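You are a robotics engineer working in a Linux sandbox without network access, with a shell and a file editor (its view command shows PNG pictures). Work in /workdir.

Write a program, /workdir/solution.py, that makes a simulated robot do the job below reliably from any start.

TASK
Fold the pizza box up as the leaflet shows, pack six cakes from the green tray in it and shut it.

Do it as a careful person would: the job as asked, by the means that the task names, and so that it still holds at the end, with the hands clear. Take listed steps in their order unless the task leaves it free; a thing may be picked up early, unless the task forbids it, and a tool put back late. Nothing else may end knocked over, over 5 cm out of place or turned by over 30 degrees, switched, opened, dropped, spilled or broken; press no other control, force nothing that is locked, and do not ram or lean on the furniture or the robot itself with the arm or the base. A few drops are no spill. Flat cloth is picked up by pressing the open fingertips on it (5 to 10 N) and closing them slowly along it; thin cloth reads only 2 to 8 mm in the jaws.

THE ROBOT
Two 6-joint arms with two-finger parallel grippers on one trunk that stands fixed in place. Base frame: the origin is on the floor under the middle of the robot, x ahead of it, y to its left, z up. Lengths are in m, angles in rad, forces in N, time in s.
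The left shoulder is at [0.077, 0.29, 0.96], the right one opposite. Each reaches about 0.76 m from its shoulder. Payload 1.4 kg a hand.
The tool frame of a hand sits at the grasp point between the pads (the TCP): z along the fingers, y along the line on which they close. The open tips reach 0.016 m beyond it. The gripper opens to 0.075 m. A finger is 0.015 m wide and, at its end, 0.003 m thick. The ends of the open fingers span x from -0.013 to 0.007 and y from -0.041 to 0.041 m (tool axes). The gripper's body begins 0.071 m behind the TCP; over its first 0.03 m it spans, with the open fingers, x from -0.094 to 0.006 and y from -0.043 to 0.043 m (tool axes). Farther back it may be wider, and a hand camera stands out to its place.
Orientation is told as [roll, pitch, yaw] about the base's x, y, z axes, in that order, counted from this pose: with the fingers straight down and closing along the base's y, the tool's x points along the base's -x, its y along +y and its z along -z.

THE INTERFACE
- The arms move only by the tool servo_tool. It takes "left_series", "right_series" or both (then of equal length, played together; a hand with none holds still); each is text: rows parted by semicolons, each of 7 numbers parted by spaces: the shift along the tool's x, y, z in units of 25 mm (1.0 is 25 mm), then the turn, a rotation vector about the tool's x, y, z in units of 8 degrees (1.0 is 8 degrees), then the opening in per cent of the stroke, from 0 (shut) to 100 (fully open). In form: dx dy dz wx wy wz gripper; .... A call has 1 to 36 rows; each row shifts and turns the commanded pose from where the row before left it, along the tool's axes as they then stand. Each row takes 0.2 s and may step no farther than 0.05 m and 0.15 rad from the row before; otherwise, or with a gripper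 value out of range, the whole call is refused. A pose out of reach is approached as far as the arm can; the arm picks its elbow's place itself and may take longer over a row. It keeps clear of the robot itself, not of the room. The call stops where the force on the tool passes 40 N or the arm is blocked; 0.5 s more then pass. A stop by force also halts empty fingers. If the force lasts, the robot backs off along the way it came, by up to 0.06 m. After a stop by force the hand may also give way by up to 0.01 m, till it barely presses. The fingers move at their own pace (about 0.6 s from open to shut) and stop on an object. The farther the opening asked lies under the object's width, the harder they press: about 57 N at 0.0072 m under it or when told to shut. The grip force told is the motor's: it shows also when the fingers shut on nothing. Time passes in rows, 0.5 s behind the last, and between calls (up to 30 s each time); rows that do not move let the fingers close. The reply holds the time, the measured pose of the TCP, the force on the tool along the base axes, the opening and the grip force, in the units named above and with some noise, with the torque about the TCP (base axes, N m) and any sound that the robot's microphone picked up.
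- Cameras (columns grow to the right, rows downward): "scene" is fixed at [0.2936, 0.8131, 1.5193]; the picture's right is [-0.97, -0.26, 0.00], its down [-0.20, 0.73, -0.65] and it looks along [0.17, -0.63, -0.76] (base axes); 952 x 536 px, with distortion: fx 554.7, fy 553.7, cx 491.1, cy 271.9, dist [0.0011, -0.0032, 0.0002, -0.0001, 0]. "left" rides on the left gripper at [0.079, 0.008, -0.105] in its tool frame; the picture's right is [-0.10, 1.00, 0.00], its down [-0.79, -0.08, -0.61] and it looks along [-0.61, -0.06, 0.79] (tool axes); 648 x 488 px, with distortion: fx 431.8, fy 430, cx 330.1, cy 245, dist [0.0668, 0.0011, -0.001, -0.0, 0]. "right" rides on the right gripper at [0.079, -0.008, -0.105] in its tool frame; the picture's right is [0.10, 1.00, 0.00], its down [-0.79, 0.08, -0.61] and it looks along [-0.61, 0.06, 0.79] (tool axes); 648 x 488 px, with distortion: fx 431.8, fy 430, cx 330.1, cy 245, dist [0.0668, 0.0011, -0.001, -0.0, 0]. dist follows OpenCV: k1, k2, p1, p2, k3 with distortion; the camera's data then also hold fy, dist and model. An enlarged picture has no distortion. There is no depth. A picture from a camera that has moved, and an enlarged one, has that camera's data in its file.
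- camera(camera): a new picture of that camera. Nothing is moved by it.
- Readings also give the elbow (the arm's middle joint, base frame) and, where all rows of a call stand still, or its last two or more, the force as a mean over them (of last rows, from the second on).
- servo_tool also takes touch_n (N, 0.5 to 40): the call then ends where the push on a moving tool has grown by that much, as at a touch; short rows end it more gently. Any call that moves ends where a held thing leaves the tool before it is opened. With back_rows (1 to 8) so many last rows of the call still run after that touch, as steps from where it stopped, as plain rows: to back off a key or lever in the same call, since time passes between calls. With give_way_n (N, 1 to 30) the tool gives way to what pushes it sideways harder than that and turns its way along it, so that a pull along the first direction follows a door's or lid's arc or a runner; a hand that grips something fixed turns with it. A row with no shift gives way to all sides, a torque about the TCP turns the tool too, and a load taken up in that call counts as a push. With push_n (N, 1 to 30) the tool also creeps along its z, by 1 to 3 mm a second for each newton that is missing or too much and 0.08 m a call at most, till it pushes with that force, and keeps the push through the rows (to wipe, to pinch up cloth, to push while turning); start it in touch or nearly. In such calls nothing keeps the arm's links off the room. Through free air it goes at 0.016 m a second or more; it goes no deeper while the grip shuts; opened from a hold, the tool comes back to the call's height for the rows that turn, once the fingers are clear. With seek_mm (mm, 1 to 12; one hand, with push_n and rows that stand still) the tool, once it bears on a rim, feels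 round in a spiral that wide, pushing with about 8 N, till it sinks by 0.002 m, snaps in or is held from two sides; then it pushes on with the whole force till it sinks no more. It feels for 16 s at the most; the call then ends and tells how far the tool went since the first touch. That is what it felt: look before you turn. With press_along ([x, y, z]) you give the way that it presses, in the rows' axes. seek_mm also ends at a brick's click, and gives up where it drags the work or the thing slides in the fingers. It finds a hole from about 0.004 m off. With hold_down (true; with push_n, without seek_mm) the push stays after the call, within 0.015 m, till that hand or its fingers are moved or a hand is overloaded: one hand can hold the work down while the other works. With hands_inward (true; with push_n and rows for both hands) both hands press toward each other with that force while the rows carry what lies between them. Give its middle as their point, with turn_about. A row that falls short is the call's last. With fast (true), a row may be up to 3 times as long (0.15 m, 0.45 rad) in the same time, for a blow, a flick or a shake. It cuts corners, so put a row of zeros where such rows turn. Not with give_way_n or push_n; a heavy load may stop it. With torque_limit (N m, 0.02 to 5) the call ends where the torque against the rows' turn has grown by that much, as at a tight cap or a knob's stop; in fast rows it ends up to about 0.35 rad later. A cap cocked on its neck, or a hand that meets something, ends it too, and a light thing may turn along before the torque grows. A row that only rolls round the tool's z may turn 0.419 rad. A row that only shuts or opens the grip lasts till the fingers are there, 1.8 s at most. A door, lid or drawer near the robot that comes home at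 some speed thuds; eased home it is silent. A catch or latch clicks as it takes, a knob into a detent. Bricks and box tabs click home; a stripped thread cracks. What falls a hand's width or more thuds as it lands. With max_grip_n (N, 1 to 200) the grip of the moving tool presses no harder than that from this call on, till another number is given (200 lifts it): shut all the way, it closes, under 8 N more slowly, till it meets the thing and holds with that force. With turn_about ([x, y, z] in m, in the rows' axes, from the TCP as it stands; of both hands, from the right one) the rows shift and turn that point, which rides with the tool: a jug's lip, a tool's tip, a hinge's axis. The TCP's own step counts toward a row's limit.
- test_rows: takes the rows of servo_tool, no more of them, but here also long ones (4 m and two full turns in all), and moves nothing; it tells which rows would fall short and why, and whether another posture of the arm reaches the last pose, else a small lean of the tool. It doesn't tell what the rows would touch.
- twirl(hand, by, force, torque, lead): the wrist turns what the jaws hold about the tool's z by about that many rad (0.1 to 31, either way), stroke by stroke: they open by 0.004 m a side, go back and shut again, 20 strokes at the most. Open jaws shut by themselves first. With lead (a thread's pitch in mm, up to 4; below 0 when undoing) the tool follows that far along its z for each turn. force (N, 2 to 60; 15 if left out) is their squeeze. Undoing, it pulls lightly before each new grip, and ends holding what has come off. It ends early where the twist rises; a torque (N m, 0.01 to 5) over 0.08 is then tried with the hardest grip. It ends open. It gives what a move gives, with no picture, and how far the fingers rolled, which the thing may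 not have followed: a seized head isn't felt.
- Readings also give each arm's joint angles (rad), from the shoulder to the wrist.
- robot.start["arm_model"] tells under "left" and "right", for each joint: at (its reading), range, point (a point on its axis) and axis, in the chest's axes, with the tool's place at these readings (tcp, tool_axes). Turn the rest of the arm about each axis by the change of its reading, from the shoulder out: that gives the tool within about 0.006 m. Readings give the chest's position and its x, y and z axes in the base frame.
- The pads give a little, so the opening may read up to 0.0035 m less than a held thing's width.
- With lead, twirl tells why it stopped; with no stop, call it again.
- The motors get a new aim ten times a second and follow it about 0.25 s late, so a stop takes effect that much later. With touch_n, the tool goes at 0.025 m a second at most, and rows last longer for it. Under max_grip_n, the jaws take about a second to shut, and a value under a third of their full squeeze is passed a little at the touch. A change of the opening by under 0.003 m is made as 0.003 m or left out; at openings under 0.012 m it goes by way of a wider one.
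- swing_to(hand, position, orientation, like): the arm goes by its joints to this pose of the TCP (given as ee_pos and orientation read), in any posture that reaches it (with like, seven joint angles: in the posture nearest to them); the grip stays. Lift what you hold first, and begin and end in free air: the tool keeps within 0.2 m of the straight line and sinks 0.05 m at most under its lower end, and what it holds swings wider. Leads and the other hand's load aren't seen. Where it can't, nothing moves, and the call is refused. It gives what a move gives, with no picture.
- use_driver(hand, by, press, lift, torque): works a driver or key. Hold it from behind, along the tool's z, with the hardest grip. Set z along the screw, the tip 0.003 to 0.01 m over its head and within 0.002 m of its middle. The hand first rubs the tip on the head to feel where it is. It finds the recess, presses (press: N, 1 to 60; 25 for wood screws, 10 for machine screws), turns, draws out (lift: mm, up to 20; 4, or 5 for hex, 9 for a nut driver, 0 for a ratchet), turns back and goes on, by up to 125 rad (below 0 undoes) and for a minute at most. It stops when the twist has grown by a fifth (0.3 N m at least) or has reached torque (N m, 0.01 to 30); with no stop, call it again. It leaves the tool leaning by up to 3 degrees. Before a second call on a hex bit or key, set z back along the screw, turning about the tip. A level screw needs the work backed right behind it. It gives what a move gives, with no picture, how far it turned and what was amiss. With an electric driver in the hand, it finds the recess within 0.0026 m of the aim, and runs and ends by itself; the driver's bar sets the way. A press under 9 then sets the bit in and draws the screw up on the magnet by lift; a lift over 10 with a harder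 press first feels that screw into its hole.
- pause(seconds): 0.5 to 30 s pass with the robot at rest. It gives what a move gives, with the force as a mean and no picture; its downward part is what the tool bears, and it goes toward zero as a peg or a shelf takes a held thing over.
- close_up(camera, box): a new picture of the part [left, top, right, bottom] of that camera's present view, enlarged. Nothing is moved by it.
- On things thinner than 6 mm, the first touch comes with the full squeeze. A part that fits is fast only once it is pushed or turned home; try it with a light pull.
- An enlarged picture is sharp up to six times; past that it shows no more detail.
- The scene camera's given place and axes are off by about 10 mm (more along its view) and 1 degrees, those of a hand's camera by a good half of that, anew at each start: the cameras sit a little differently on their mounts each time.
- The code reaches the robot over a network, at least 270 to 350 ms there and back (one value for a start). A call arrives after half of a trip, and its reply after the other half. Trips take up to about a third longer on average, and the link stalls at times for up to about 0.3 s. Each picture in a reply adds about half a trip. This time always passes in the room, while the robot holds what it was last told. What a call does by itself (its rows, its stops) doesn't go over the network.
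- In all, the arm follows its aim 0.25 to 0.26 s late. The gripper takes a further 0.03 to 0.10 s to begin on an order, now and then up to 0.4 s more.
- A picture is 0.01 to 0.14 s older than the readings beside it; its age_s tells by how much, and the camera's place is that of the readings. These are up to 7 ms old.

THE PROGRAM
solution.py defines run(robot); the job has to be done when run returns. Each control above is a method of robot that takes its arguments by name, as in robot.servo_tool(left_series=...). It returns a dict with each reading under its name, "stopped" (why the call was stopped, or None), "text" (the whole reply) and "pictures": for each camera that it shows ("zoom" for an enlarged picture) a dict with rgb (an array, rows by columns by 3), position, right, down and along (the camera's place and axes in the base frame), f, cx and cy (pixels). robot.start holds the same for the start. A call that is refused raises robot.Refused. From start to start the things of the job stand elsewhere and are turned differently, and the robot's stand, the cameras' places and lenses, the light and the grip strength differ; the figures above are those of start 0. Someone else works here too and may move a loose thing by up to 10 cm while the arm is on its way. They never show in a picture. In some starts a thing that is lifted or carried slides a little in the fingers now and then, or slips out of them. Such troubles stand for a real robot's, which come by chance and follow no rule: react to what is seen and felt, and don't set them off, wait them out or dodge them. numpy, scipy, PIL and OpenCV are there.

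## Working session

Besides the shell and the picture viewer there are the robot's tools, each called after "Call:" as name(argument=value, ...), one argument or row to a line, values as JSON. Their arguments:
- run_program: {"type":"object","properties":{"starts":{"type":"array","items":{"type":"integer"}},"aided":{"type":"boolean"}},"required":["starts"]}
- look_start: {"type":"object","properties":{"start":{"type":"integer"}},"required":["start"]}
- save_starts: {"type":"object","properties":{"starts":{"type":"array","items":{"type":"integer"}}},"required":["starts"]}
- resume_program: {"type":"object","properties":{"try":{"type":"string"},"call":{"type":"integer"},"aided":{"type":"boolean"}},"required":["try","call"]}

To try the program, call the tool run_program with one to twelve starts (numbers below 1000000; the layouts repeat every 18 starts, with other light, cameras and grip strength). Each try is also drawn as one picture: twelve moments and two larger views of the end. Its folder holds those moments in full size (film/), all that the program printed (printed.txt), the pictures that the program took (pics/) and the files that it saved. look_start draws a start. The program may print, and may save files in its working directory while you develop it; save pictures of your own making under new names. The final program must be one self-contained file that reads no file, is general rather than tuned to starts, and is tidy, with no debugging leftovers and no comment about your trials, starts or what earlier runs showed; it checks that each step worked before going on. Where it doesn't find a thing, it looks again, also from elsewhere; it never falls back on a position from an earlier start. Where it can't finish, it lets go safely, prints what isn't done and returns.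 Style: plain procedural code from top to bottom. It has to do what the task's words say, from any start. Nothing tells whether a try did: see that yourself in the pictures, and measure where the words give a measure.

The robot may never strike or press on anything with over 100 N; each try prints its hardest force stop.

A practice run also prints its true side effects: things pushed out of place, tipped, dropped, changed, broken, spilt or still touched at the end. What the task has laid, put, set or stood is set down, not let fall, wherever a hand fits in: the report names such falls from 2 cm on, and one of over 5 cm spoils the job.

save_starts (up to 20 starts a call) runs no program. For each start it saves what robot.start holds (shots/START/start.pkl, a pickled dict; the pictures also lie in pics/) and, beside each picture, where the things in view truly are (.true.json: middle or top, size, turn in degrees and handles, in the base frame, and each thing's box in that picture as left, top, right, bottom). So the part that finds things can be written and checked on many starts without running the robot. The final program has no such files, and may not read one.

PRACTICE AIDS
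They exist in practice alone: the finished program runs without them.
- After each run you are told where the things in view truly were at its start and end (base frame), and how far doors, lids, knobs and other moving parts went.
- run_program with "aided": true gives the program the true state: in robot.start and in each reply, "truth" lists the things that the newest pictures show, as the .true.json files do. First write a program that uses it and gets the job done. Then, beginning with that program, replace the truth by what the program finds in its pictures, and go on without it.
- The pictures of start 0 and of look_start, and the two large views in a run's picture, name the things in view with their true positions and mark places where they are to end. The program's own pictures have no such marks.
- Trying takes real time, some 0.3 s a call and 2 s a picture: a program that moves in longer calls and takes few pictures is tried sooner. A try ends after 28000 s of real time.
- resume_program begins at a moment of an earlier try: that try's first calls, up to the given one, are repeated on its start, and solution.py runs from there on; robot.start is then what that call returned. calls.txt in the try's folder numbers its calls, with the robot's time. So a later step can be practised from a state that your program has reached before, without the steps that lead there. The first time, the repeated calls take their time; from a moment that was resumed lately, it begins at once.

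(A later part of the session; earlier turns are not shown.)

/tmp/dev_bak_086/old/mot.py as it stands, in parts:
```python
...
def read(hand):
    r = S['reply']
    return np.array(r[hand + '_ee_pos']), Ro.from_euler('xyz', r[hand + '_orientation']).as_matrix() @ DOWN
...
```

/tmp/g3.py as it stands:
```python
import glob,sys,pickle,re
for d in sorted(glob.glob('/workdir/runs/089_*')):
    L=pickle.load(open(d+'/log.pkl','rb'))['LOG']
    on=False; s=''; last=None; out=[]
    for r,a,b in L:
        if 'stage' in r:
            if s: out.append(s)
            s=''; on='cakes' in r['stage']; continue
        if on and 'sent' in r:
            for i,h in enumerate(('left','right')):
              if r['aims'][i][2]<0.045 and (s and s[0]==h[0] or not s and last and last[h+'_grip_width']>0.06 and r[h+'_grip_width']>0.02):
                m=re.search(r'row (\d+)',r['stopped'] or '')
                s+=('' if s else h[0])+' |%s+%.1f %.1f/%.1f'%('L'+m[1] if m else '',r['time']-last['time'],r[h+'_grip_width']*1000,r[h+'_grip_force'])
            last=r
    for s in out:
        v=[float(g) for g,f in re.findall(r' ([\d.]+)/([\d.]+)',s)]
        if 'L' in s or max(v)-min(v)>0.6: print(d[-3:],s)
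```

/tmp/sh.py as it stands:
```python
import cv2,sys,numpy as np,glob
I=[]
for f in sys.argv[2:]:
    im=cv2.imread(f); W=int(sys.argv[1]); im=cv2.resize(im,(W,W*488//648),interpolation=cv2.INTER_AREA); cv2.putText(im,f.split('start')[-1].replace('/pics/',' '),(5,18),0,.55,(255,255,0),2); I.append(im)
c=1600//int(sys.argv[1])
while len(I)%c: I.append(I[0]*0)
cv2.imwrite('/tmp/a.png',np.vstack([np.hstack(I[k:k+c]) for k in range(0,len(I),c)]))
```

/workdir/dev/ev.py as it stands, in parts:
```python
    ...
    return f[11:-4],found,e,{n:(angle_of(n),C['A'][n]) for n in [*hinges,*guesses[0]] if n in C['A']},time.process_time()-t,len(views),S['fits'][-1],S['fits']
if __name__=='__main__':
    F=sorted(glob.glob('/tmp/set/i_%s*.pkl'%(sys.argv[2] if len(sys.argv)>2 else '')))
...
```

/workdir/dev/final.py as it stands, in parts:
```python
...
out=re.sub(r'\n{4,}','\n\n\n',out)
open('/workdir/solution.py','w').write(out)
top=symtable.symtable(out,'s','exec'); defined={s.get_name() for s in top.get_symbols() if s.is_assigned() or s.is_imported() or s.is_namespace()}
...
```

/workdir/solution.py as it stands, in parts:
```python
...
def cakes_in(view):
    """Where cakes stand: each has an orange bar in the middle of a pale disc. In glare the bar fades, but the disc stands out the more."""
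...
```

View /tmp/a.png

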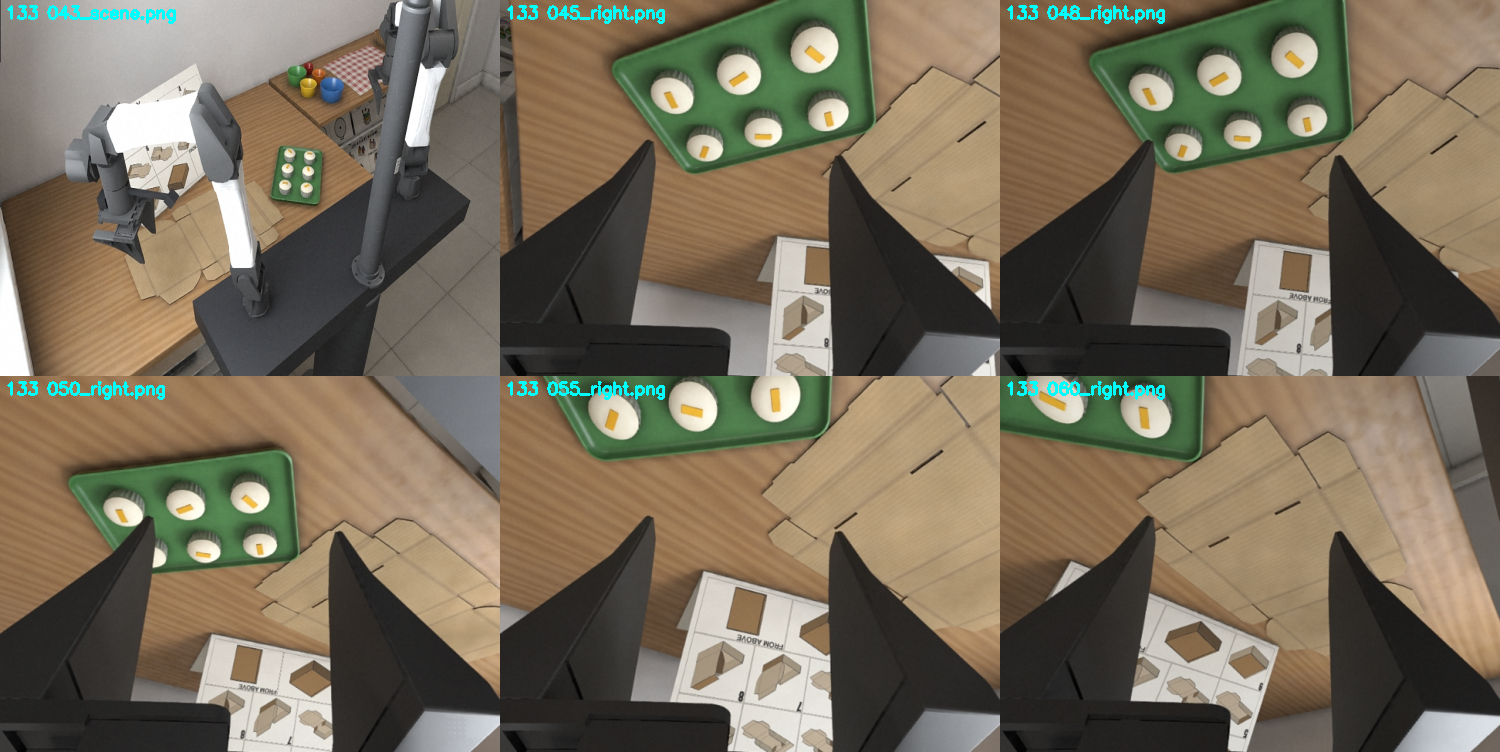

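```bash
cd /workdir && sed -n 48,77p dev/see2.py; grep -n "def view_of" -A32 dev/see.py; grep -n "def read_pose" -A6 dev/*.py | head -12; sed -n 712,738p dev/two.py; python3 /tmp/sh.py 400 runs/091_start141/pics/{549_right,552_left,554_left,556_left,566_left,568_left,570_left,580_left,583_right,585_right,590_right,595_right,597_right,608_right,610_right,612_right,622_right,624_right,626_right,651_right}.png
```

```text
    white = (blue - red > 0.15) & (blue > -0.1) & (green - red < 0.3) & free & ~card & (GRID[..., 0] > X['box'][0] + 0.1) & (GRID[..., 1] > -0.33)
    patches = cv2.findContours(cv2.morphologyEx(np.uint8(white), cv2.MORPH_CLOSE, np.ones((5, 5))), cv2.RETR_EXTERNAL, cv2.CHAIN_APPROX_SIMPLE)[0]
    if patches:
        region = cv2.fillPoly(np.zeros(white.shape, np.uint8), [cv2.convexHull(max(patches, key=cv2.contourArea))], 1)
        S['clear'] = (cv2.distanceTransform(1 - region, cv2.DIST_L2, 5) - cv2.distanceTransform(region, cv2.DIST_L2, 5)) * CELL


def find_box(scene, view):
    """Searches the scene's and a hand's picture for the flat box, where need be taking the hand as tilted; True if it is there."""
    fits = []
    for picture, tilt in [(scene, (0, 0))] + [(view, (pitch, swing)) for swing in (0, 0.06, -0.06) for pitch in (0, -0.06, 0.06)]:
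        X['box'], X['wobble'] = np.array([0.44, 0.18, 0.0]), np.array([0, 0, 0, *tilt, 0.0])
        search_box(picture, 0.24, 0.9, 0.008)
        refine([picture], {'box': BOX_DOUBT, 'wobble': WOBBLE * 8}, (7, 4, 3) if picture is scene else (16, 10, 6, 3))
        fits.append((support(picture), X['box']))
        if fits[-1][0] > 0.88:
            break
    S['fits'] = [round(fit[0], 2) for fit in fits]  #D
    found, X['box'] = max(fits, key=lambda option: option[0])
    X['wobble'] = np.zeros(6)
    return found > 0.8


def find_edge(views):
    """Finds how far ahead the table begins: its wood is warmer in colour than the floor and the robot."""
    beside, table, seen = abs(GRID[..., 1] - X['box'][1]) < 0.2, 1.0, 1.0
    for logs, card, free in map(table_map, views):
        table = table + (((logs[..., 0] - logs[..., 2] > -0.1) | card) & free & beside).sum(0)
        seen = seen + (free & beside).sum(0)
    S['edge'] = GRID[0, (table < 0.5 * seen) & (GRID[0, :, 0] < X['box'][0] - 0.13), 0].max(initial=0.1)
38:def view_of(name, picture, reply):
39-    """A picture with what is needed to place its camera, the logarithms of its colours, and where it is free of the robot."""
40-    view = dict(picture, name=name, panels=NAMES, axes=np.array([picture['right'], picture['down'], picture['along']], float).T)
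41-    view['logs'] = np.log(cv2.GaussianBlur(np.asarray(picture['rgb'], np.float32), (0, 0), 1.0) + 5)
42-    view['open'] = np.zeros(view['logs'].shape[:2], np.float32)
43-    view['open'][4:410 if name in HANDS else -4, 4:-4] = 1
44-    if name in HANDS:
45-        view['tool'] = read_pose(reply, name)
46-    eye, axes = lens(view)
47-    for hand in HANDS:
48-        tip, R = true_pose(hand, *read_pose(reply, hand))
49-        for sign in (-1, 1):
50-            blot(view, tip + ((FINGER + [0, reply[hand + '_grip_width'] / 2, 0]) * [1, sign, 1]) @ R.T)
51-        for *centre, radius in spheres(hand, (tip, R, reply[hand + '_grip_width']))[10:] if hand != name else []:
52-            if unit(centre - eye) @ axes[:, 2] > 0.55:
53-                blot(view, centre + CUBE * radius)
54-    return view
55-
56-
57-def lens(view):
58-    """Place and axes of a view's camera under the present estimates."""
59-    position, axes = np.array(view['position'], float), view['axes']
60-    seat = X[view['name']][-6:] + X['wobble'] if view['name'] in HANDS else X['wobble']
61-    position, axes = position + axes @ seat[:3], axes @ turned(seat[3:])
62-    if view['name'] in HANDS:
63-        tip, R = true_pose(view['name'], *view['tool'])
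64-        change = R @ view['tool'][1].T
65-        position, axes = tip + change @ (position - view['tool'][0]), change @ axes
66-    return position, axes
67-
68-
69-def project(view, points):
70-    position, axes = lens(view)
dev/see.py:16:def read_pose(reply, hand):
dev/see.py-17-    R = Rotation.from_euler('xyz', reply[hand + '_orientation']).as_matrix() @ DOWN
dev/see.py-18-    return np.array(reply[hand + '_ee_pos']) + R @ TIP, R
dev/see.py-19-
dev/see.py-20-
dev/see.py-21-def joint_errors(hand, q):
dev/see.py-22-    """How far the joints stand from their readings: by their offsets, and sagging under the arm's weight."""
    believe('lid', 53)
    go(hand, holding_lid(plane, 50, 42), holding_lid(plane, 27, 54), step=0.012)
    go(hand, holding_lid(plane, 27, 54, 0.05), wait=2)
    go(hand, eased(hand, holding_lid(plane, 27, 54, 0.05, -0.025)))
    lift(other(hand))


def holding_cake(hand, bottom, turn, lean, gap=0.0, rise=0.0):
    """The pose at a cake that stands on this point; the fingers lean away from the shoulder, turned about the upright by `turn`."""
    way = rot(UP, turn) @ outward(hand, bottom)
    R = rot(cross(way, UP), lean) @ facing(-way)
    return pose(bottom + UP * (0.017 + rise) + R @ [0.003, 0, 0.008], R, gap)


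def cake_grips(hand, bottom, others):
    """For each lean of the hand, the best turn at a cake's place, with its merit."""
    frames, found = panel_frames(), {}
    cakes = np.array([(*cake[:2], cake[2] + 0.01, 0.023) for cake in others] + [(0, 0, 9, 0)])
    for lean, turn in itertools.product(range(0, 37, 6), range(-90, 91, 15)):
        poses = [holding_cake(hand, bottom, turn, lean, 0.056, rise) for rise in (0, 0.08)]
        reach = margin(hand, *poses)
        if reach > 0.04:
            balls = spheres(hand, poses[0])
            room = min(off_card(balls[2:], frames), 0.008) + 0.5 * min(apart(balls, cakes), 0.006) + min(*(leeway(hand, p) for p in (poses[0], hovering(hand, poses[1], 0.03))), 0.02)
            found[lean] = max(found.get(lean, (-9,)), (0.2 * min(reach, 0.15) + 8 * room - 0.0004 * lean - 0.00005 * abs(turn), turn))
    return found
```

View /tmp/a.png

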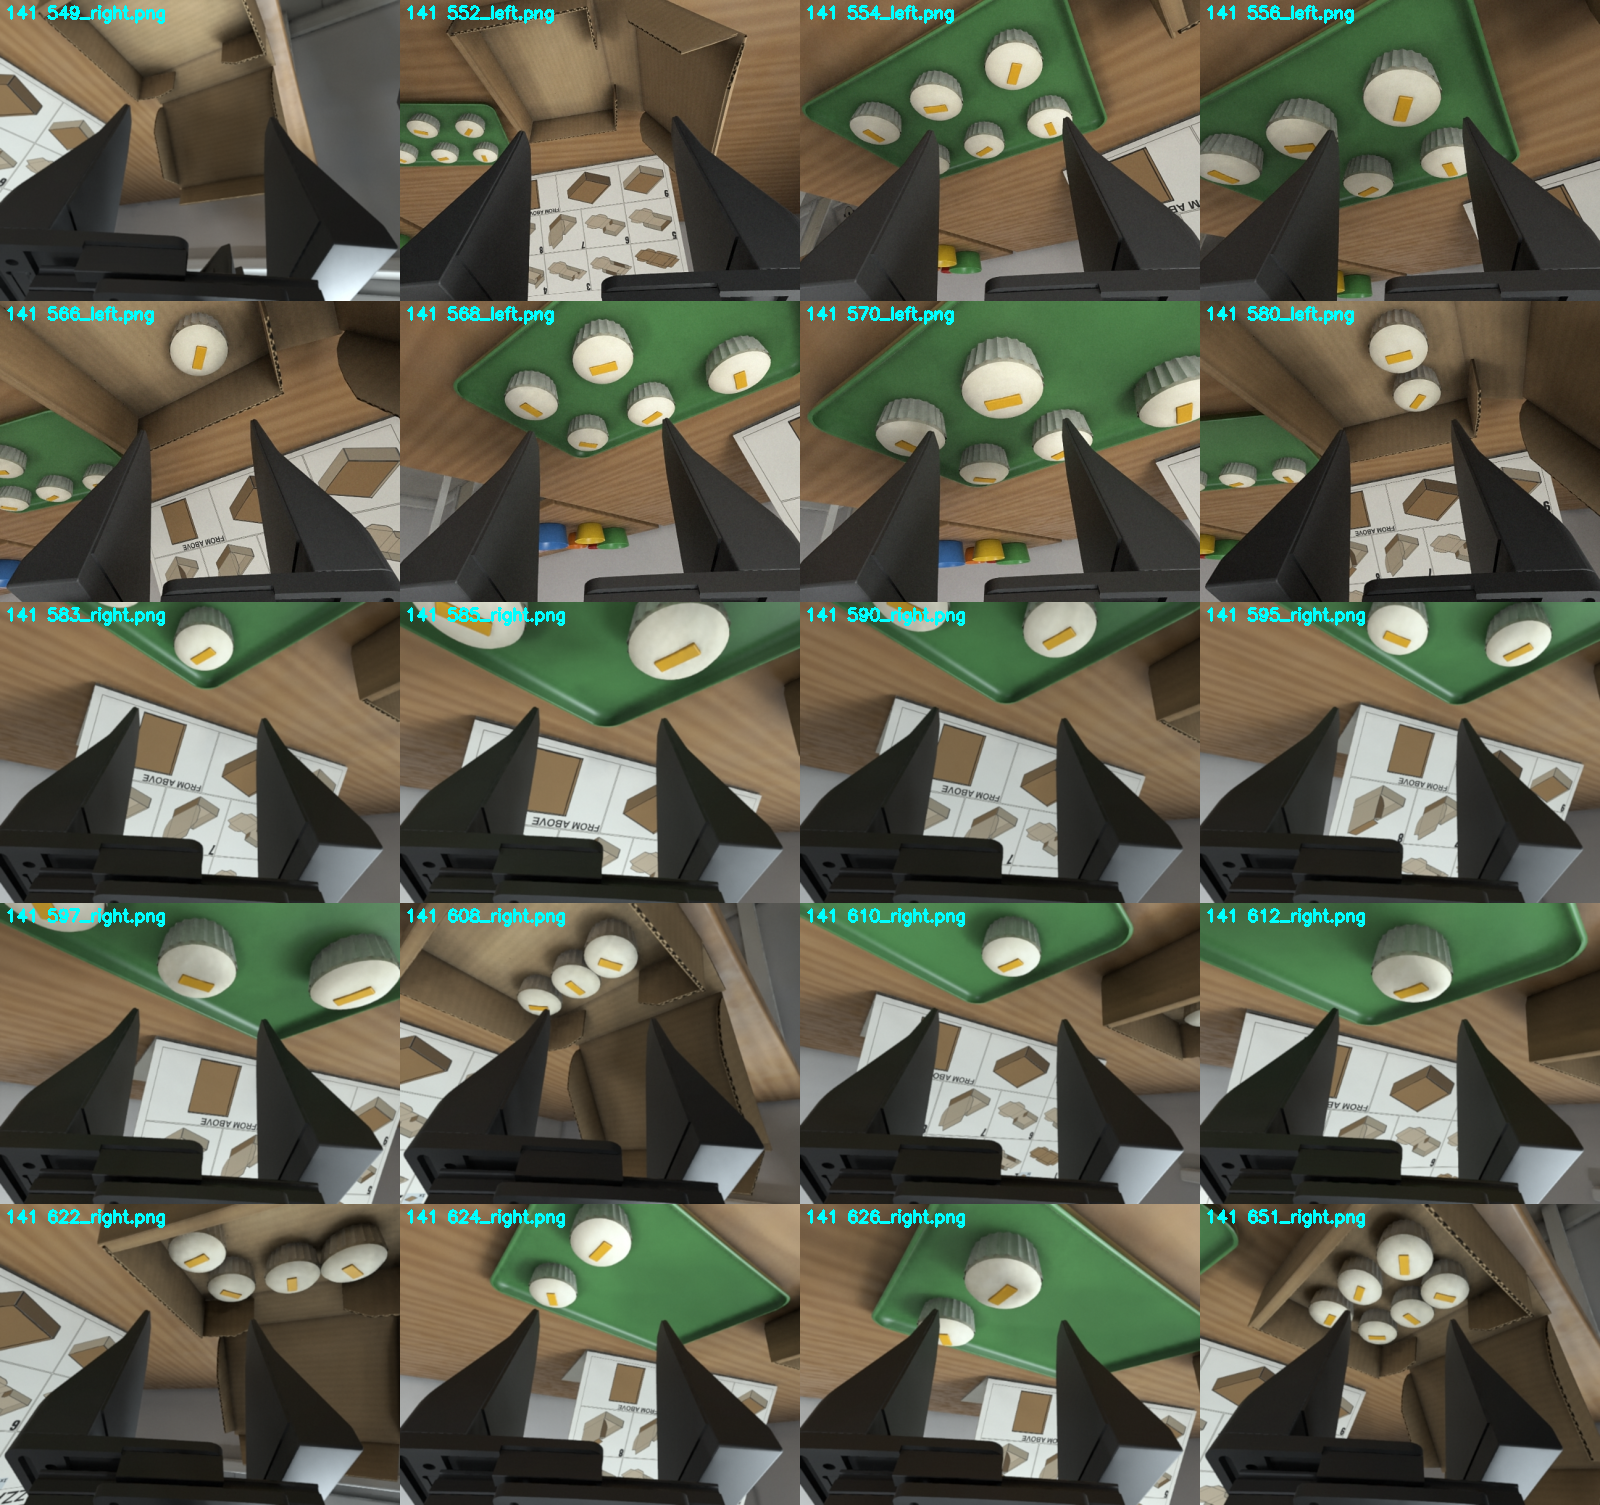

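```bash
cd /workdir && cat dev/t_cake.py; sed -e 's/if .L. in s or max(v)-min(v)>0.6:/if d[-3:] in ("120","119","109") or "L" in s or max(v)-min(v)>0.6:/' /tmp/g3.py > /tmp/g4.py; python3 /tmp/g4.py | cut -c1-170; sed -n 120,150p dev/mot.py
```

```text
def run(robot):
    robot = Counted(robot)
    begin(robot)
    X['box'] = np.array([0.45, 0.6, 0]); hand = 'right'
    cakes = sorted((np.array(t['centre']) - UP * 0.014 for t in robot.start['truth'] if t['name'] == 'cake'), key=lambda c: np.linalg.norm(c[:2] - [0.38, -0.28]))
    k = int(abs(robot.start['right_ee_pos'][1]) * 1e4)
    def rd(): return ' %s%.1f/%.1f' % ('L' * bool(S['reply']['stopped']), S['reply']['right_grip_width'] * 1000, S['reply']['right_grip_force'])
    for i, cake in enumerate(cakes[:4]):
        cake = cake - [0.008, 0, 0]
        try:
            settle(hand, holding_cake(hand, cake, 0, 12, 0.07, 0.08), holding_cake(hand, cake, 0, 12, 0.07, 0.04))
            for j in range(5):
                if S['reply']['time'] > 55 * (i + 1): break
                k += 1; a, b = [(3, 3), (3, 1), (2, 1), (3, 2)][k % 4]
                go(hand, holding_cake(hand, cake, 0, 12, 0.066 + 0.009 * (j == 0), 0.002), step=0.02, wait=1)
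                go(hand, holding_cake(hand, cake, 0, 12, 0, 0.002), wait=8, max_grip_n=a)
                s = 'V%d%d' % (a, b) + rd()
                if not has_cake(hand): break
                light = S['reply']['right_grip_width'] > 0.0398
                go(hand, S['aim', hand], wait=3, max_grip_n=b); s += rd()
                for m in range(3 if light else 1):
                    if has_cake(hand):
                        go(hand, holding_cake(hand, cake, 0, 12, 0, 0.04), *([holding_cake(hand, cake + [0, y, 0], 0, 12, 0, 0.045) for y in (0.09, 0)] * light), carrying=True); s += rd()
                go(hand, holding_cake(hand, cake, 0, 12, 0, 0.0), step=0.012, carrying=True); s += rd()
                note(s); s = ''
                go(hand, holding_cake(hand, cake, 0, 12, 0.066, 0), wait=1)
            go(hand, holding_cake(hand, cake, 0, 12, 0.075, 0.002), holding_cake(hand, cake, 0, 12, 0.075, 0.08), max_grip_n=200)
        except Trouble as t:
            note(s + rd(), 'LOST'); back_off()
    dump()
109 r |+4.0 40.7/2.0 |+1.4 40.7/2.0 |+3.8 40.7/1.9 |+2.8 40.7/2.8 |+1.8 40.7/2.7 |+2.9 36.8/6.5
109 r |+4.0 40.5/2.7 |+1.4 40.5/2.7 |+2.8 40.5/2.7 |+1.8 40.5/3.0 |+2.2 40.5/2.3
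109 r |+4.2 38.6/3.8 |+1.4 38.6/3.6 |+3.7 38.6/3.4 |+1.8 38.6/4.1 |+2.2 38.6/3.7
109 r |+4.0 41.2/2.3 |+1.4 41.2/1.5 |+2.6 41.2/1.2 |+1.8 41.2/1.8 |+2.9 37.3/5.1
109 r |+4.2 38.4/3.5 |+1.5 38.4/3.6 |+3.0 38.4/3.5 |+1.8 38.4/3.3 |+2.2 38.4/4.2
109 r |+4.4 40.5/2.2 |+1.4 40.5/2.1 |+3.4 40.5/2.0 |+1.8 40.5/2.3 |+2.2 40.3/2.1
116 l |+4.0 40.3/2.2 |+1.5 40.3/2.0 |+3.6 40.3/2.1 |+1.8 40.3/2.0 |+2.7 36.0/6.8
119 r |+4.0 38.3/4.1 |+1.4 38.3/3.7 |+3.9 38.3/3.8 |+2.4 38.3/4.4 |+1.8 38.3/4.4 |+2.2 38.3/4.3
119 r |+4.0 39.4/3.0 |+1.4 39.4/2.7 |+2.4 39.4/3.1 |+1.8 39.4/3.7 |+2.2 39.4/3.1
119 r |+4.0 39.2/3.2 |+1.4 39.2/3.3 |+2.6 39.2/2.9 |+1.8 39.2/3.1 |+2.2 39.2/3.0
119 r |+4.0 40.9/2.0 |+1.4 40.9/2.2 |+2.5 37.1/5.6 |+1.7 37.1/6.0 |+2.3 37.1/5.6
119 r |+4.0 40.7/2.0 |+1.4 40.5/1.9 |+2.6 40.5/1.8 |+1.8 40.5/2.0 |+2.2 40.7/2.5
119 r |+4.0 40.1/2.4 |+1.4 40.1/3.1 |+3.3 40.1/2.7 |+1.8 40.1/2.5 |+2.2 40.1/2.3
120 r |+4.1 38.2/4.1 |+1.4 38.2/3.9 |+4.0 38.2/4.4 |+2.7 38.2/3.9 |+1.9 38.2/4.5 |+2.2 38.2/3.9
120 r |+4.1 40.6/2.4 |+2.0 35.1/17.8 |+3.1 31.2/7.1 |+1.9 31.2/7.7 |+2.2 31.2/8.0
120 r |+4.1 40.6/2.5 |L3+2.5 28.9/0.1 |+1.6 0.0/10.6 |+3.1 0.0/10.4 |+1.7 14.0/0.0 |+2.1 14.0/0.0 |+2.1 14.0/0.1
120 r |+4.0 40.6/2.5 |+1.5 40.6/2.5 |+3.3 40.6/2.3 |+1.9 40.6/2.0 |+2.3 40.6/2.9
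120 r |+4.1 40.2/1.7 |+1.5 40.2/2.5 |+2.7 40.2/2.6 |+1.9 40.2/2.2 |+2.3 40.2/2.4
120 r |+4.0 38.2/4.0 |+1.5 38.2/3.8 |+3.1 38.2/3.2 |+1.9 38.2/3.8 |+2.4 38.2/4.3
120 r |+4.0 39.0/3.4 |+1.5 39.0/3.1 |+2.9 39.0/2.8 |+1.9 39.0/2.8 |+2.3 39.0/3.0
122 r |+4.1 40.3/2.3 |+1.5 40.3/2.9 |+2.8 37.1/5.4 |+1.9 37.1/5.7 |+2.3 37.1/5.6
123 l |+4.0 40.3/2.4 |L3+2.3 25.3/0.0 |+1.6 39.2/0.2 |+2.0 39.2/0.1 |+2.0 39.2/0.0 |+4.8 39.2/0.1 |+4.7 39.2/0.0 |+5.1 39.2/0.0
            if not again or not (pressing or 'passed its limit' in stop):
                raise Trouble(stop)
            if pressing:
                paths[hand] = [(*aim[:3], 0.75 * aim[3]) for aim in paths[hand]]
            again = False
        elif stop and carrying and not has_cake(hand):
            raise Trouble(stop)
        if stop or 'out of reach' in S['reply']['text']:
            send({hand: through(hand, [path[done - 1]]) + [path[done - 1]] for hand, path in paths.items()}, **options)
            if S['reply']['stopped'] and 'left the tool' not in S['reply']['stopped']:
                raise Trouble(S['reply']['stopped'])


def go(hand, *poses, step=0.03, turn=0.1, wait=0, **options):
    play({hand: through(hand, poses, step, turn) + [poses[-1]] * wait}, **options)


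def settle(hand, *poses, **options):
    """Goes through these poses in free air and from then on makes up for what the soft arm lies off the last."""
    go(hand, *poses, wait=2, **options)
    S['trim', hand] = np.clip(S['trim', hand] + poses[-1][0] - measured(hand)[0], -0.015, 0.015)


FINGER_BALLS = [(-0.003, 0.003, -0.006, 0.006), (-0.012, 0.007, -0.03, 0.011), (-0.012, 0.012, -0.062, 0.016), (-0.04, 0.01, -0.062, 0.014),
                (-0.072, 0.01, -0.075, 0.013), (-0.01, 0.025, -0.095, 0.018), (-0.075, 0.025, -0.095, 0.018)]
HAND_BALLS = [(x, y, -0.105, 0.021) for x in (-0.014, -0.074) for y in (-0.024, 0.024)] + [
    (-0.044, 0, -0.135, 0.032), (-0.044, 0, -0.17, 0.034), (0.087, 0, -0.13, 0.024), (0.04, 0, -0.135, 0.01)]


def spheres(hand, aim):
    """Balls (x, y, z, radius) that cover the arm at this pose, from the fingertips to the shoulder."""
```

```bash
cd /workdir && cat > /tmp/ck.py <<'EOF'
import sys,json,glob
exec(open('/workdir/solution.py').read())
def load(f):
    c={k:np.array(v) if isinstance(v,list) else v for k,v in json.load(open(f.replace('.png','.json'))).items()}; c['rgb']=cv2.imread(f)[:,:,::-1].copy()
    v=dict(c,name='scene',axes=np.array([c['right'],c['down'],c['along']],float).T)
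    v['logs']=np.log(cv2.GaussianBlur(np.asarray(c['rgb'],np.float32),(0,0),1.0)+5); v['open']=np.zeros(v['logs'].shape[:2],np.float32); v['open'][4:410 if 'scene' not in f else -4,4:-4]=1
    return v
if __name__=='__main__':
  for n in '045','048','050','053','055','058','060':
    v=load(f'/workdir/runs/091_start133/pics/{n}_right.png'); print(n,[tuple(np.round(c[:2]*1000).astype(int).tolist()) for c in cakes_in(v)])
EOF
python3 /tmp/ck.py; ls runs/091_start137/pics | grep png | tail -30 | tr '\n' ' '; echo;  tail -150 runs/091_start137/calls.txt | head -120 | awk '{printf "%s:%s:%s ", $1,$2,substr($4,1,1)}'
```

```text
045 [(492, -233), (428, -179), (551, -171), (365, -127), (485, -117), (421, -66)]
048 [(494, -232), (429, -177), (554, -169), (367, -124), (488, -115), (424, -63)]
050 [(507, -223), (439, -167), (375, -114), (501, -104), (434, -51)]
053 [(480, -241), (418, -189), (537, -181), (474, -129), (413, -79)]
055 [(551, -169), (487, -114), (425, -61)]
058 [(481, -242), (416, -189), (538, -182), (355, -139), (409, -81)]
060 [(501, -101), (437, -45)]
592_right.png 595_left.png 597_right.png 599_right.png 610_right.png 612_right.png 614_right.png 624_right.png 626_right.png 629_right.png 639_right.png 641_right.png 643_right.png 653_right.png 655_right.png 657_right.png 668_right.png 671_left.png 675_right.png 677_right.png 679_right.png 681_right.png 691_right.png 693_right.png 695_right.png 705_right.png 707_right.png 710_left.png 742_right.png 745_left.png 
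535:1638.3:s 536:1638.7:c 537:1646.9:s 538:1647.3:c 539:1649.4:s 540:1649.8:c 541:1651.7:s 542:1654.8:s 543:1656.6:s 544:1658.1:s 545:1662.0:s 546:1664.5:s 547:1666.4:s 548:1668.7:s 549:1670.2:s 550:1672.7:s 551:1673.1:c 552:1679.2:s 553:1679.6:c 554:1681.8:s 555:1682.2:c 556:1684.1:s 557:1687.2:s 558:1688.9:s 559:1690.4:s 560:1693.1:s 561:1695.0:s 562:1697.3:s 563:1698.8:s 564:1701.3:s 565:1701.7:c 566:1707.3:s 567:1707.7:c 568:1709.8:s 569:1710.1:c 570:1712.0:s 571:1715.2:s 572:1716.8:s 573:1718.3:s 574:1721.0:s 575:1722.9:s 576:1725.2:s 577:1726.6:s 578:1729.1:s 579:1729.5:c 580:1735.1:s 581:1735.5:c 582:1737.7:s 583:1738.1:c 584:1740.0:s 585:1743.2:s 586:1744.8:s 587:1746.3:s 588:1748.9:s 589:1750.8:s 590:1753.1:s 591:1754.6:s 592:1757.2:s 593:1757.5:c 594:1762.0:s 595:1762.4:c 596:1764.6:s 597:1765.0:c 598:1767.0:s 599:1770.0:s 600:1771.8:s 601:1773.6:s 602:1774.9:s 603:1777.6:s 604:1779.4:s 605:1781.5:s 606:1783.6:s 607:1786.4:s 608:1786.7:c 609:1791.1:s 610:1795.2:s 611:1795.6:c 612:1800.9:s 613:1805.8:s 614:1806.2:c 615:1810.5:s 616:1810.9:c 617:1814.4:s 618:1814.8:c 619:1817.0:s 620:1817.4:c 621:1819.3:s 622:1822.5:s 623:1824.1:s 624:1825.7:s 625:1828.3:s 626:1830.3:s 627:1832.5:s 628:1834.1:s 629:1836.7:s 630:1837.1:c 631:1841.8:s 632:1842.2:c 633:1844.3:s 634:1844.7:c 635:1846.6:s 636:1850.5:s 637:1852.7:s 638:1854.3:s 639:1858.0:s 640:1860.3:s 641:1863.2:s 642:1864.8:s 643:1867.3:s 644:1867.6:c 645:1869.7:s 646:1870.0:c 647:1875.1:s 648:1878.9:s 649:1879.2:c 650:1889.8:s 651:1891.7:s 652:1896.5:s 653:1903.0:s 654:1904.7:s 
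```

```bash
cd /workdir; cat runs/090_start1{09,16,19,20,22,23}/dbg.txt | cut -c1-130 | head -70; diff <(tail -32 runs/090_start109/solution.py) dev/t_cake.py | head -20; python3 /tmp/sh.py 400 runs/091_start137/pics/{639_right,641_right,643_right,653_right,655_right,657_right,668_right,671_left,675_right,677_right,679_right,681_right,691_right,693_right,695_right,705_right}.png
```

```text
V31 38.4/3.7 38.4/4.1 38.4/4.1 38.4/3.8
V21 42.8/1.3 42.8/1.6 42.6/1.6 42.8/1.3 42.6/1.8 42.6/1.4
V32 35.4/5.2 35.4/5.7 35.4/5.4 35.4/5.7
V33 32.7/14.4 31.1/7.0 30.8/6.7 31.1/7.1
V31 39.3/4.1 39.3/3.2 39.3/3.6 39.3/3.8
V21 40.7/2.6 40.7/2.1 40.7/2.1 40.7/2.3 40.7/1.9 40.7/2.5
V32 38.6/2.4 38.6/2.3 38.6/2.2 38.6/2.9
  >> stopped in row 2 (right hand): the held thing left the tool; the commanded pose is now the measured one
V33 37.5/2.6 37.5/2.2 L21.2/0.0 LOST
V31 39.1/3.4 39.1/3.6 39.1/2.7 38.9/3.0
V21 38.0/4.6 38.0/3.9 38.0/4.3 38.0/4.4
V32 38.9/3.9 38.9/3.1 38.9/3.0 38.9/3.3
V33 38.9/2.5 38.9/2.6 38.9/3.2 38.9/2.5
V31 38.6/2.5 38.6/2.6 38.6/2.8 38.6/2.8
V21 40.3/2.8 40.3/2.1 40.3/2.5 40.3/2.5 40.3/2.3 40.3/2.5
V32 40.7/1.8 40.7/2.3 40.7/1.7 40.7/1.9 40.7/2.2 40.7/2.0
V33 39.1/2.9 39.1/3.3 39.1/3.2 39.1/3.1
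V33 38.9/3.9 38.9/3.8 38.9/3.7 38.9/3.7
V31 40.3/2.4 40.3/2.1 40.3/1.9 40.3/2.2 40.3/2.0 40.3/1.9
V21 39.2/3.6 39.2/3.8 39.2/3.8 39.2/3.2
V32 38.2/4.3 38.2/3.8 38.2/3.8 38.2/3.5
  >> right hand out of reach, approached as far as the arm can: row 5 (row 5: the arm would meet the other arm; short by 0.018 m a
  >> right hand out of reach, approached as far as the arm can: row 1 (row 1: the arm would meet the other arm; short by 0.017 m a
  >> right hand out of reach, approached as far as the arm can: row 4 (row 4: the arm would meet the other arm; short by 0.018 m a
  >> right hand out of reach, approached as far as the arm can: row 1 (row 1: the arm would meet the other arm; short by 0.018 m a
  >> right hand out of reach, approached as far as the arm can: row 4 (row 4: the arm would meet the other arm; short by 0.018 m a
  >> right hand out of reach, approached as far as the arm can: row 1 (row 1: the arm would meet the other arm; short by 0.016 m a
V31 40.0/2.5 40.0/2.4 40.0/2.7 40.0/2.4 40.0/2.5 40.0/2.4
  >> right hand out of reach, approached as far as the arm can: row 5 (row 5: the arm would meet the other arm; short by 0.018 m a
  >> right hand out of reach, approached as far as the arm can: row 1 (row 1: the arm would meet the other arm; short by 0.018 m a
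  >> right hand out of reach, approached as far as the arm can: row 4 (row 4: the arm would meet the other arm; short by 0.017 m a
  >> right hand out of reach, approached as far as the arm can: row 1 (row 1: the arm would meet the other arm; short by 0.017 m a
  >> right hand out of reach, approached as far as the arm can: row 4 (row 4: the arm would meet the other arm; short by 0.017 m a
  >> right hand out of reach, approached as far as the arm can: row 1 (row 1: the arm would meet the other arm; short by 0.018 m a
V21 40.7/2.5 40.7/2.3 40.7/2.1 40.7/2.3 40.7/2.3 40.3/2.7
  >> right hand out of reach, approached as far as the arm can: row 5 (row 5: the arm would meet the other arm; short by 0.016 m a
  >> right hand out of reach, approached as far as the arm can: row 1 (row 1: the arm would meet the other arm; short by 0.016 m a
  >> right hand out of reach, approached as far as the arm can: row 4 (row 4: the arm would meet the other arm; short by 0.017 m a
  >> right hand out of reach, approached as far as the arm can: row 1 (row 1: the arm would meet the other arm; short by 0.018 m a
  >> right hand out of reach, approached as far as the arm can: row 4 (row 4: the arm would meet the other arm; short by 0.016 m a
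  >> right hand out of reach, approached as far as the arm can: row 1 (row 1: the arm would meet the other arm; short by 0.016 m a
V32 40.0/2.5 40.0/2.5 40.0/2.2 40.0/2.6 40.0/2.3 40.0/2.0
  >> right hand out of reach, approached as far as the arm can: row 5 (row 5: the arm would meet the other arm; short by 0.019 m a
  >> right hand out of reach, approached as far as the arm can: row 1 (row 1: the arm would meet the other arm; short by 0.017 m a
  >> right hand out of reach, approached as far as the arm can: row 4 (row 4: the arm would meet the other arm; short by 0.019 m a
  >> right hand out of reach, approached as far as the arm can: row 1 (row 1: the arm would meet the other arm; short by 0.019 m a
  >> right hand out of reach, approached as far as the arm can: row 4 (row 4: the arm would meet the other arm; short by 0.019 m a
  >> right hand out of reach, approached as far as the arm can: row 1 (row 1: the arm would meet the other arm; short by 0.021 m a
V33 40.7/2.1 40.7/2.3 40.7/2.5 40.7/2.2 40.7/2.2 40.7/2.3
V31 38.5/4.0 38.5/3.9 38.5/4.0 38.5/3.8
  >> right hand out of reach, approached as far as the arm can: row 4 (row 4: the arm would meet the other arm; short by 0.009 m a
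  >> right hand out of reach, approached as far as the arm can: row 1 (row 1: the arm would meet the other arm; short by 0.013 m a
  >> right hand out of reach, approached as far as the arm can: row 1 (row 1: the arm would meet the other arm; short by 0.03 m an
  >> right hand out of reach, approached as far as the arm can: row 1 (row 1: the arm would meet the other arm; short by 0.03 m an
  >> right hand out of reach, approached as far as the arm can: row 1 (row 1: the arm would meet the other arm; short by 0.049 m a
  >> right hand out of reach, approached as far as the arm can: row 1 (row 1: the arm would meet the other arm; short by 0.026 m a
  >> right hand out of reach, approached as far as the arm can: row 1 (row 1: the arm would meet the other arm; short by 0.022 m a
  >> right hand out of reach, approached as far as the arm can: row 1 (row 1: the arm would meet the other arm; short by 0.022 m a
  >> right hand out of reach, approached as far as the arm can: row 3 (row 3: the arm would meet the other arm; short by 0.004 m a
  >> right hand out of reach, approached as far as the arm can: row 1 (row 1: the arm would meet the other arm; short by 0.012 m a
  >> right hand out of reach, approached as far as the arm can: row 1 (row 1: the arm would meet the other arm; short by 0.025 m a
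  >> right hand out of reach, approached as far as the arm can: row 1 (row 1: the arm would meet the other arm; short by 0.026 m a
  >> right hand out of reach, approached as far as the arm can: row 1 (row 1: the arm would meet the other arm; short by 0.048 m a
  >> right hand out of reach, approached as far as the arm can: row 1 (row 1: the arm would meet the other arm; short by 0.024 m a
  >> right hand out of reach, approached as far as the arm can: row 1 (row 1: the arm would meet the other arm; short by 0.018 m a
  >> right hand out of reach, approached as far as the arm can: row 1 (row 1: the arm would meet the other arm; short by 0.018 m a
  >> right hand out of reach, approached as far as the arm can: row 3 (row 3: the arm would meet the other arm; short by 0.004 m a
  >> right hand out of reach, approached as far as the arm can: row 1 (row 1: the arm would meet the other arm; short by 0.008 m a
  >> right hand out of reach, approached as far as the arm can: row 1 (row 1: the arm would meet the other arm; short by 0.026 m a
  >> right hand out of reach, approached as far as the arm can: row 1 (row 1: the arm would meet the other arm; short by 0.026 m a
```

View /tmp/a.png

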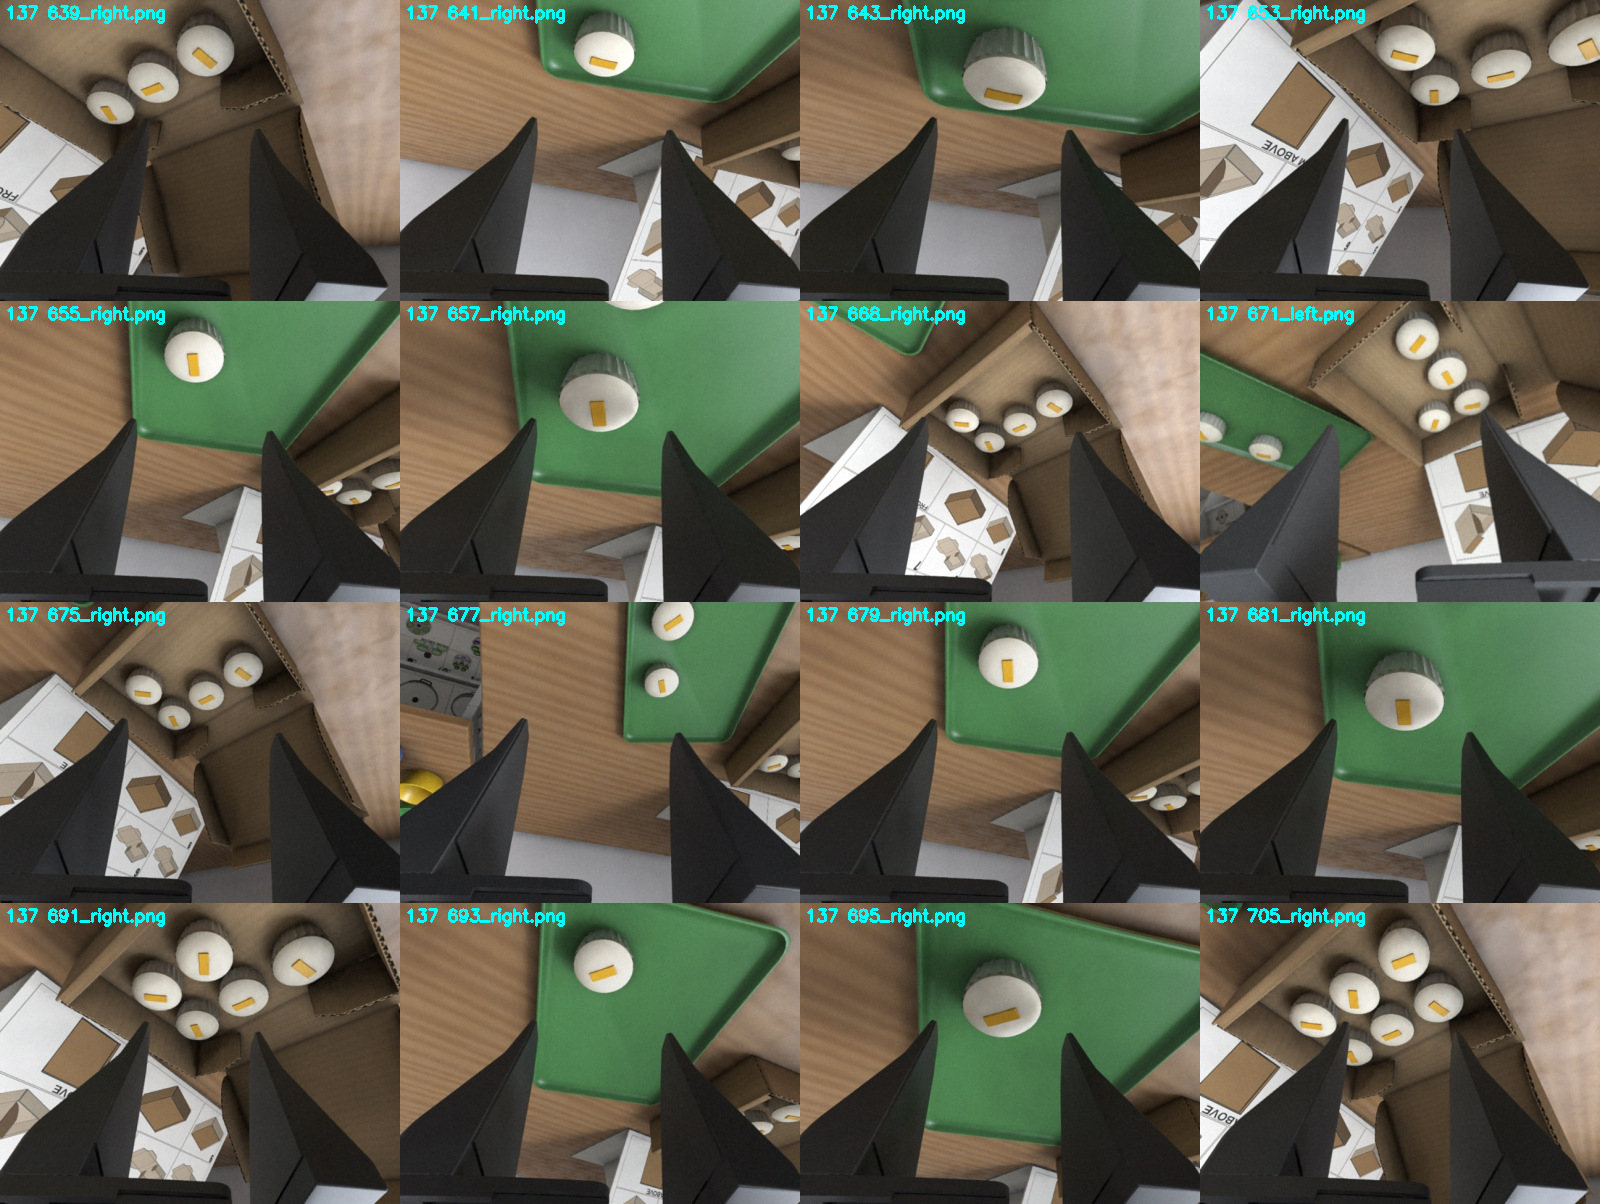

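```bash
cd /workdir && for r in $(ls runs | cut -c1-3 | sort -u); do f=$(ls -d runs/${r}_* | head -1); n=$(grep -c "^def run" $f/solution.py); echo -n "$r:$n:$(ls -d runs/${r}_* | wc -l) "; done; echo; ls -d runs/090*; ls -la --time-style=full-iso runs/090_start109 | head; grep -h "^V" runs/090_*/dbg.txt | awk '{print $1,$2}' | sort | tr '\n' ';'; grep -l "max_grip_n" runs/0[0-8]*/solution.py | head -3; for f in runs/0*/solution.py; do grep -h "holding_cake.*max_grip_n=[0-9][,)]" $f | head -2; done | sort | uniq -c
```

```text
002:1:1 003:1:1 004:1:1 005:1:1 006:1:1 007:1:1 008:1:1 009:1:1 010:1:1 011:1:1 012:1:1 013:1:3 014:1:2 015:1:1 016:1:1 017:1:1 018:1:1 019:1:1 020:1:1 021:1:1 022:1:1 023:1:1 024:1:1 025:1:1 026:1:1 027:1:1 028:1:1 029:1:1 030:1:1 031:1:1 032:1:1 033:1:1 034:1:1 035:1:1 036:1:1 037:1:1 038:1:1 039:1:1 040:1:1 041:1:1 042:1:1 043:1:1 044:1:1 045:1:1 046:1:1 047:1:1 048:1:1 049:1:1 050:1:1 051:1:1 052:1:1 053:1:1 054:1:1 055:1:1 056:1:1 057:1:2 058:1:1 059:1:1 060:1:1 061:1:1 062:1:1 063:1:1 064:1:1 065:1:1 066:1:1 067:1:1 068:1:1 069:1:1 070:1:1 071:1:1 072:1:1 073:1:12 074:1:3 075:1:1 076:1:8 077:1:8 078:1:8 079:1:12 080:1:1 081:1:1 082:1:12 083:1:12 086:1:12 087:2:5 088:2:6 089:1:12 090:2:6 091:1:12 
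runs/090_start109
runs/090_start116
runs/090_start119
runs/090_start120
runs/090_start122
runs/090_start123
total 2192
drwxr-xr-x   4 agent agent    4096 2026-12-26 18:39:57.910093675 +0000 .
drwxr-xr-x 208 agent agent   12288 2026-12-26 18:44:24.314104912 +0000 ..
-rw-r--r--   1 agent agent    2418 1970-01-01 00:00:00.000000000 +0000 calls.txt
-rw-r--r--   1 agent agent     819 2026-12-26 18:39:34.492247050 +0000 dbg.txt
drwxr-xr-x   2 agent agent    4096 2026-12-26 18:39:57.902093675 +0000 film
-rw-r--r--   1 agent agent 1282006 1970-01-01 00:00:00.000000000 +0000 film.png
-rw-r--r--   1 agent agent  813123 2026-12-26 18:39:37.264098512 +0000 log.pkl
drwxr-xr-x   2 agent agent    4096 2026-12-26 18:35:09.676874039 +0000 pics
-rw-r--r--   1 agent agent       0 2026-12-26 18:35:09.639479992 +0000 printed.txt
V21 37.1/1.5;V21 37.6/4.2;V21 37.8/3.9;V21 37.8/4.5;V21 37.8/4.6;V21 37.8/4.7;V21 38.0/4.6;V21 38.0/4.7;V21 38.2/5.2;V21 39.2/3.0;V21 39.2/3.6;V21 40.3/2.8;V21 40.5/1.9;V21 40.6/2.4;V21 40.7/2.3;V21 40.7/2.5;V21 40.7/2.6;V21 41.0/1.8;V21 41.4/2.1;V21 41.7/1.9;V21 42.8/1.3;V21 45.5/1.6;V31 28.9/16.7;V31 35.5/2.0;V31 35.5/5.0;V31 37.4/2.6;V31 37.4/5.3;V31 37.4/5.4;V31 38.4/3.7;V31 38.5/3.3;V31 38.5/4.0;V31 38.6/2.5;V31 38.9/3.1;V31 38.9/3.2;V31 38.9/3.3;V31 38.9/3.5;V31 39.0/2.4;V31 39.1/3.4;V31 39.3/4.1;V31 40.0/2.5;V31 40.3/2.4;V31 41.4/2.4;V32 35.4/5.2;V32 37.8/3.6;V32 37.8/4.3;V32 38.2/4.3;V32 38.5/3.4;V32 38.6/2.4;V32 38.6/3.3;V32 38.6/3.5;V32 38.6/4.2;V32 38.9/3.9;V32 39.2/3.0;V32 39.2/4.0;V32 39.4/2.2;V32 40.0/2.4;V32 40.0/2.5;V32 40.3/1.9;V32 40.3/2.1;V32 40.5/2.2;V32 40.7/1.8;V32 40.7/2.5;V33 32.7/14.4;V33 36.5/4.0;V33 36.7/4.1;V33 37.4/2.7;V33 37.5/2.6;V33 37.8/2.4;V33 38.5/3.1;V33 38.6/2.7;V33 38.9/2.5;V33 38.9/3.4;V33 38.9/3.9;V33 39.1/2.9;V33 39.2/3.0;V33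 39.2/3.4;V33 40.0/1.7;V33 40.1/2.3;V33 40.2/1.8;V33 40.2/2.7;V33 40.7/2.1;runs/005_start3/solution.py
runs/006_start3/solution.py
runs/007_start3/solution.py
     54     go(hand, holding_cake(hand, cake, first, lean), max_grip_n=4)
     16     go(hand, holding_cake(hand, cake, first, lean), max_grip_n=4); show('cake', [hand])
     12     go(hand, holding_cake(hand, cake, turn, lean), wait=3, max_grip_n=1)
     12     go(hand, holding_cake(hand, cake, turn, lean), wait=3, max_grip_n=3)
     24     go(hand, holding_cake(hand, cake, turn, lean), wait=7, max_grip_n=4)
```

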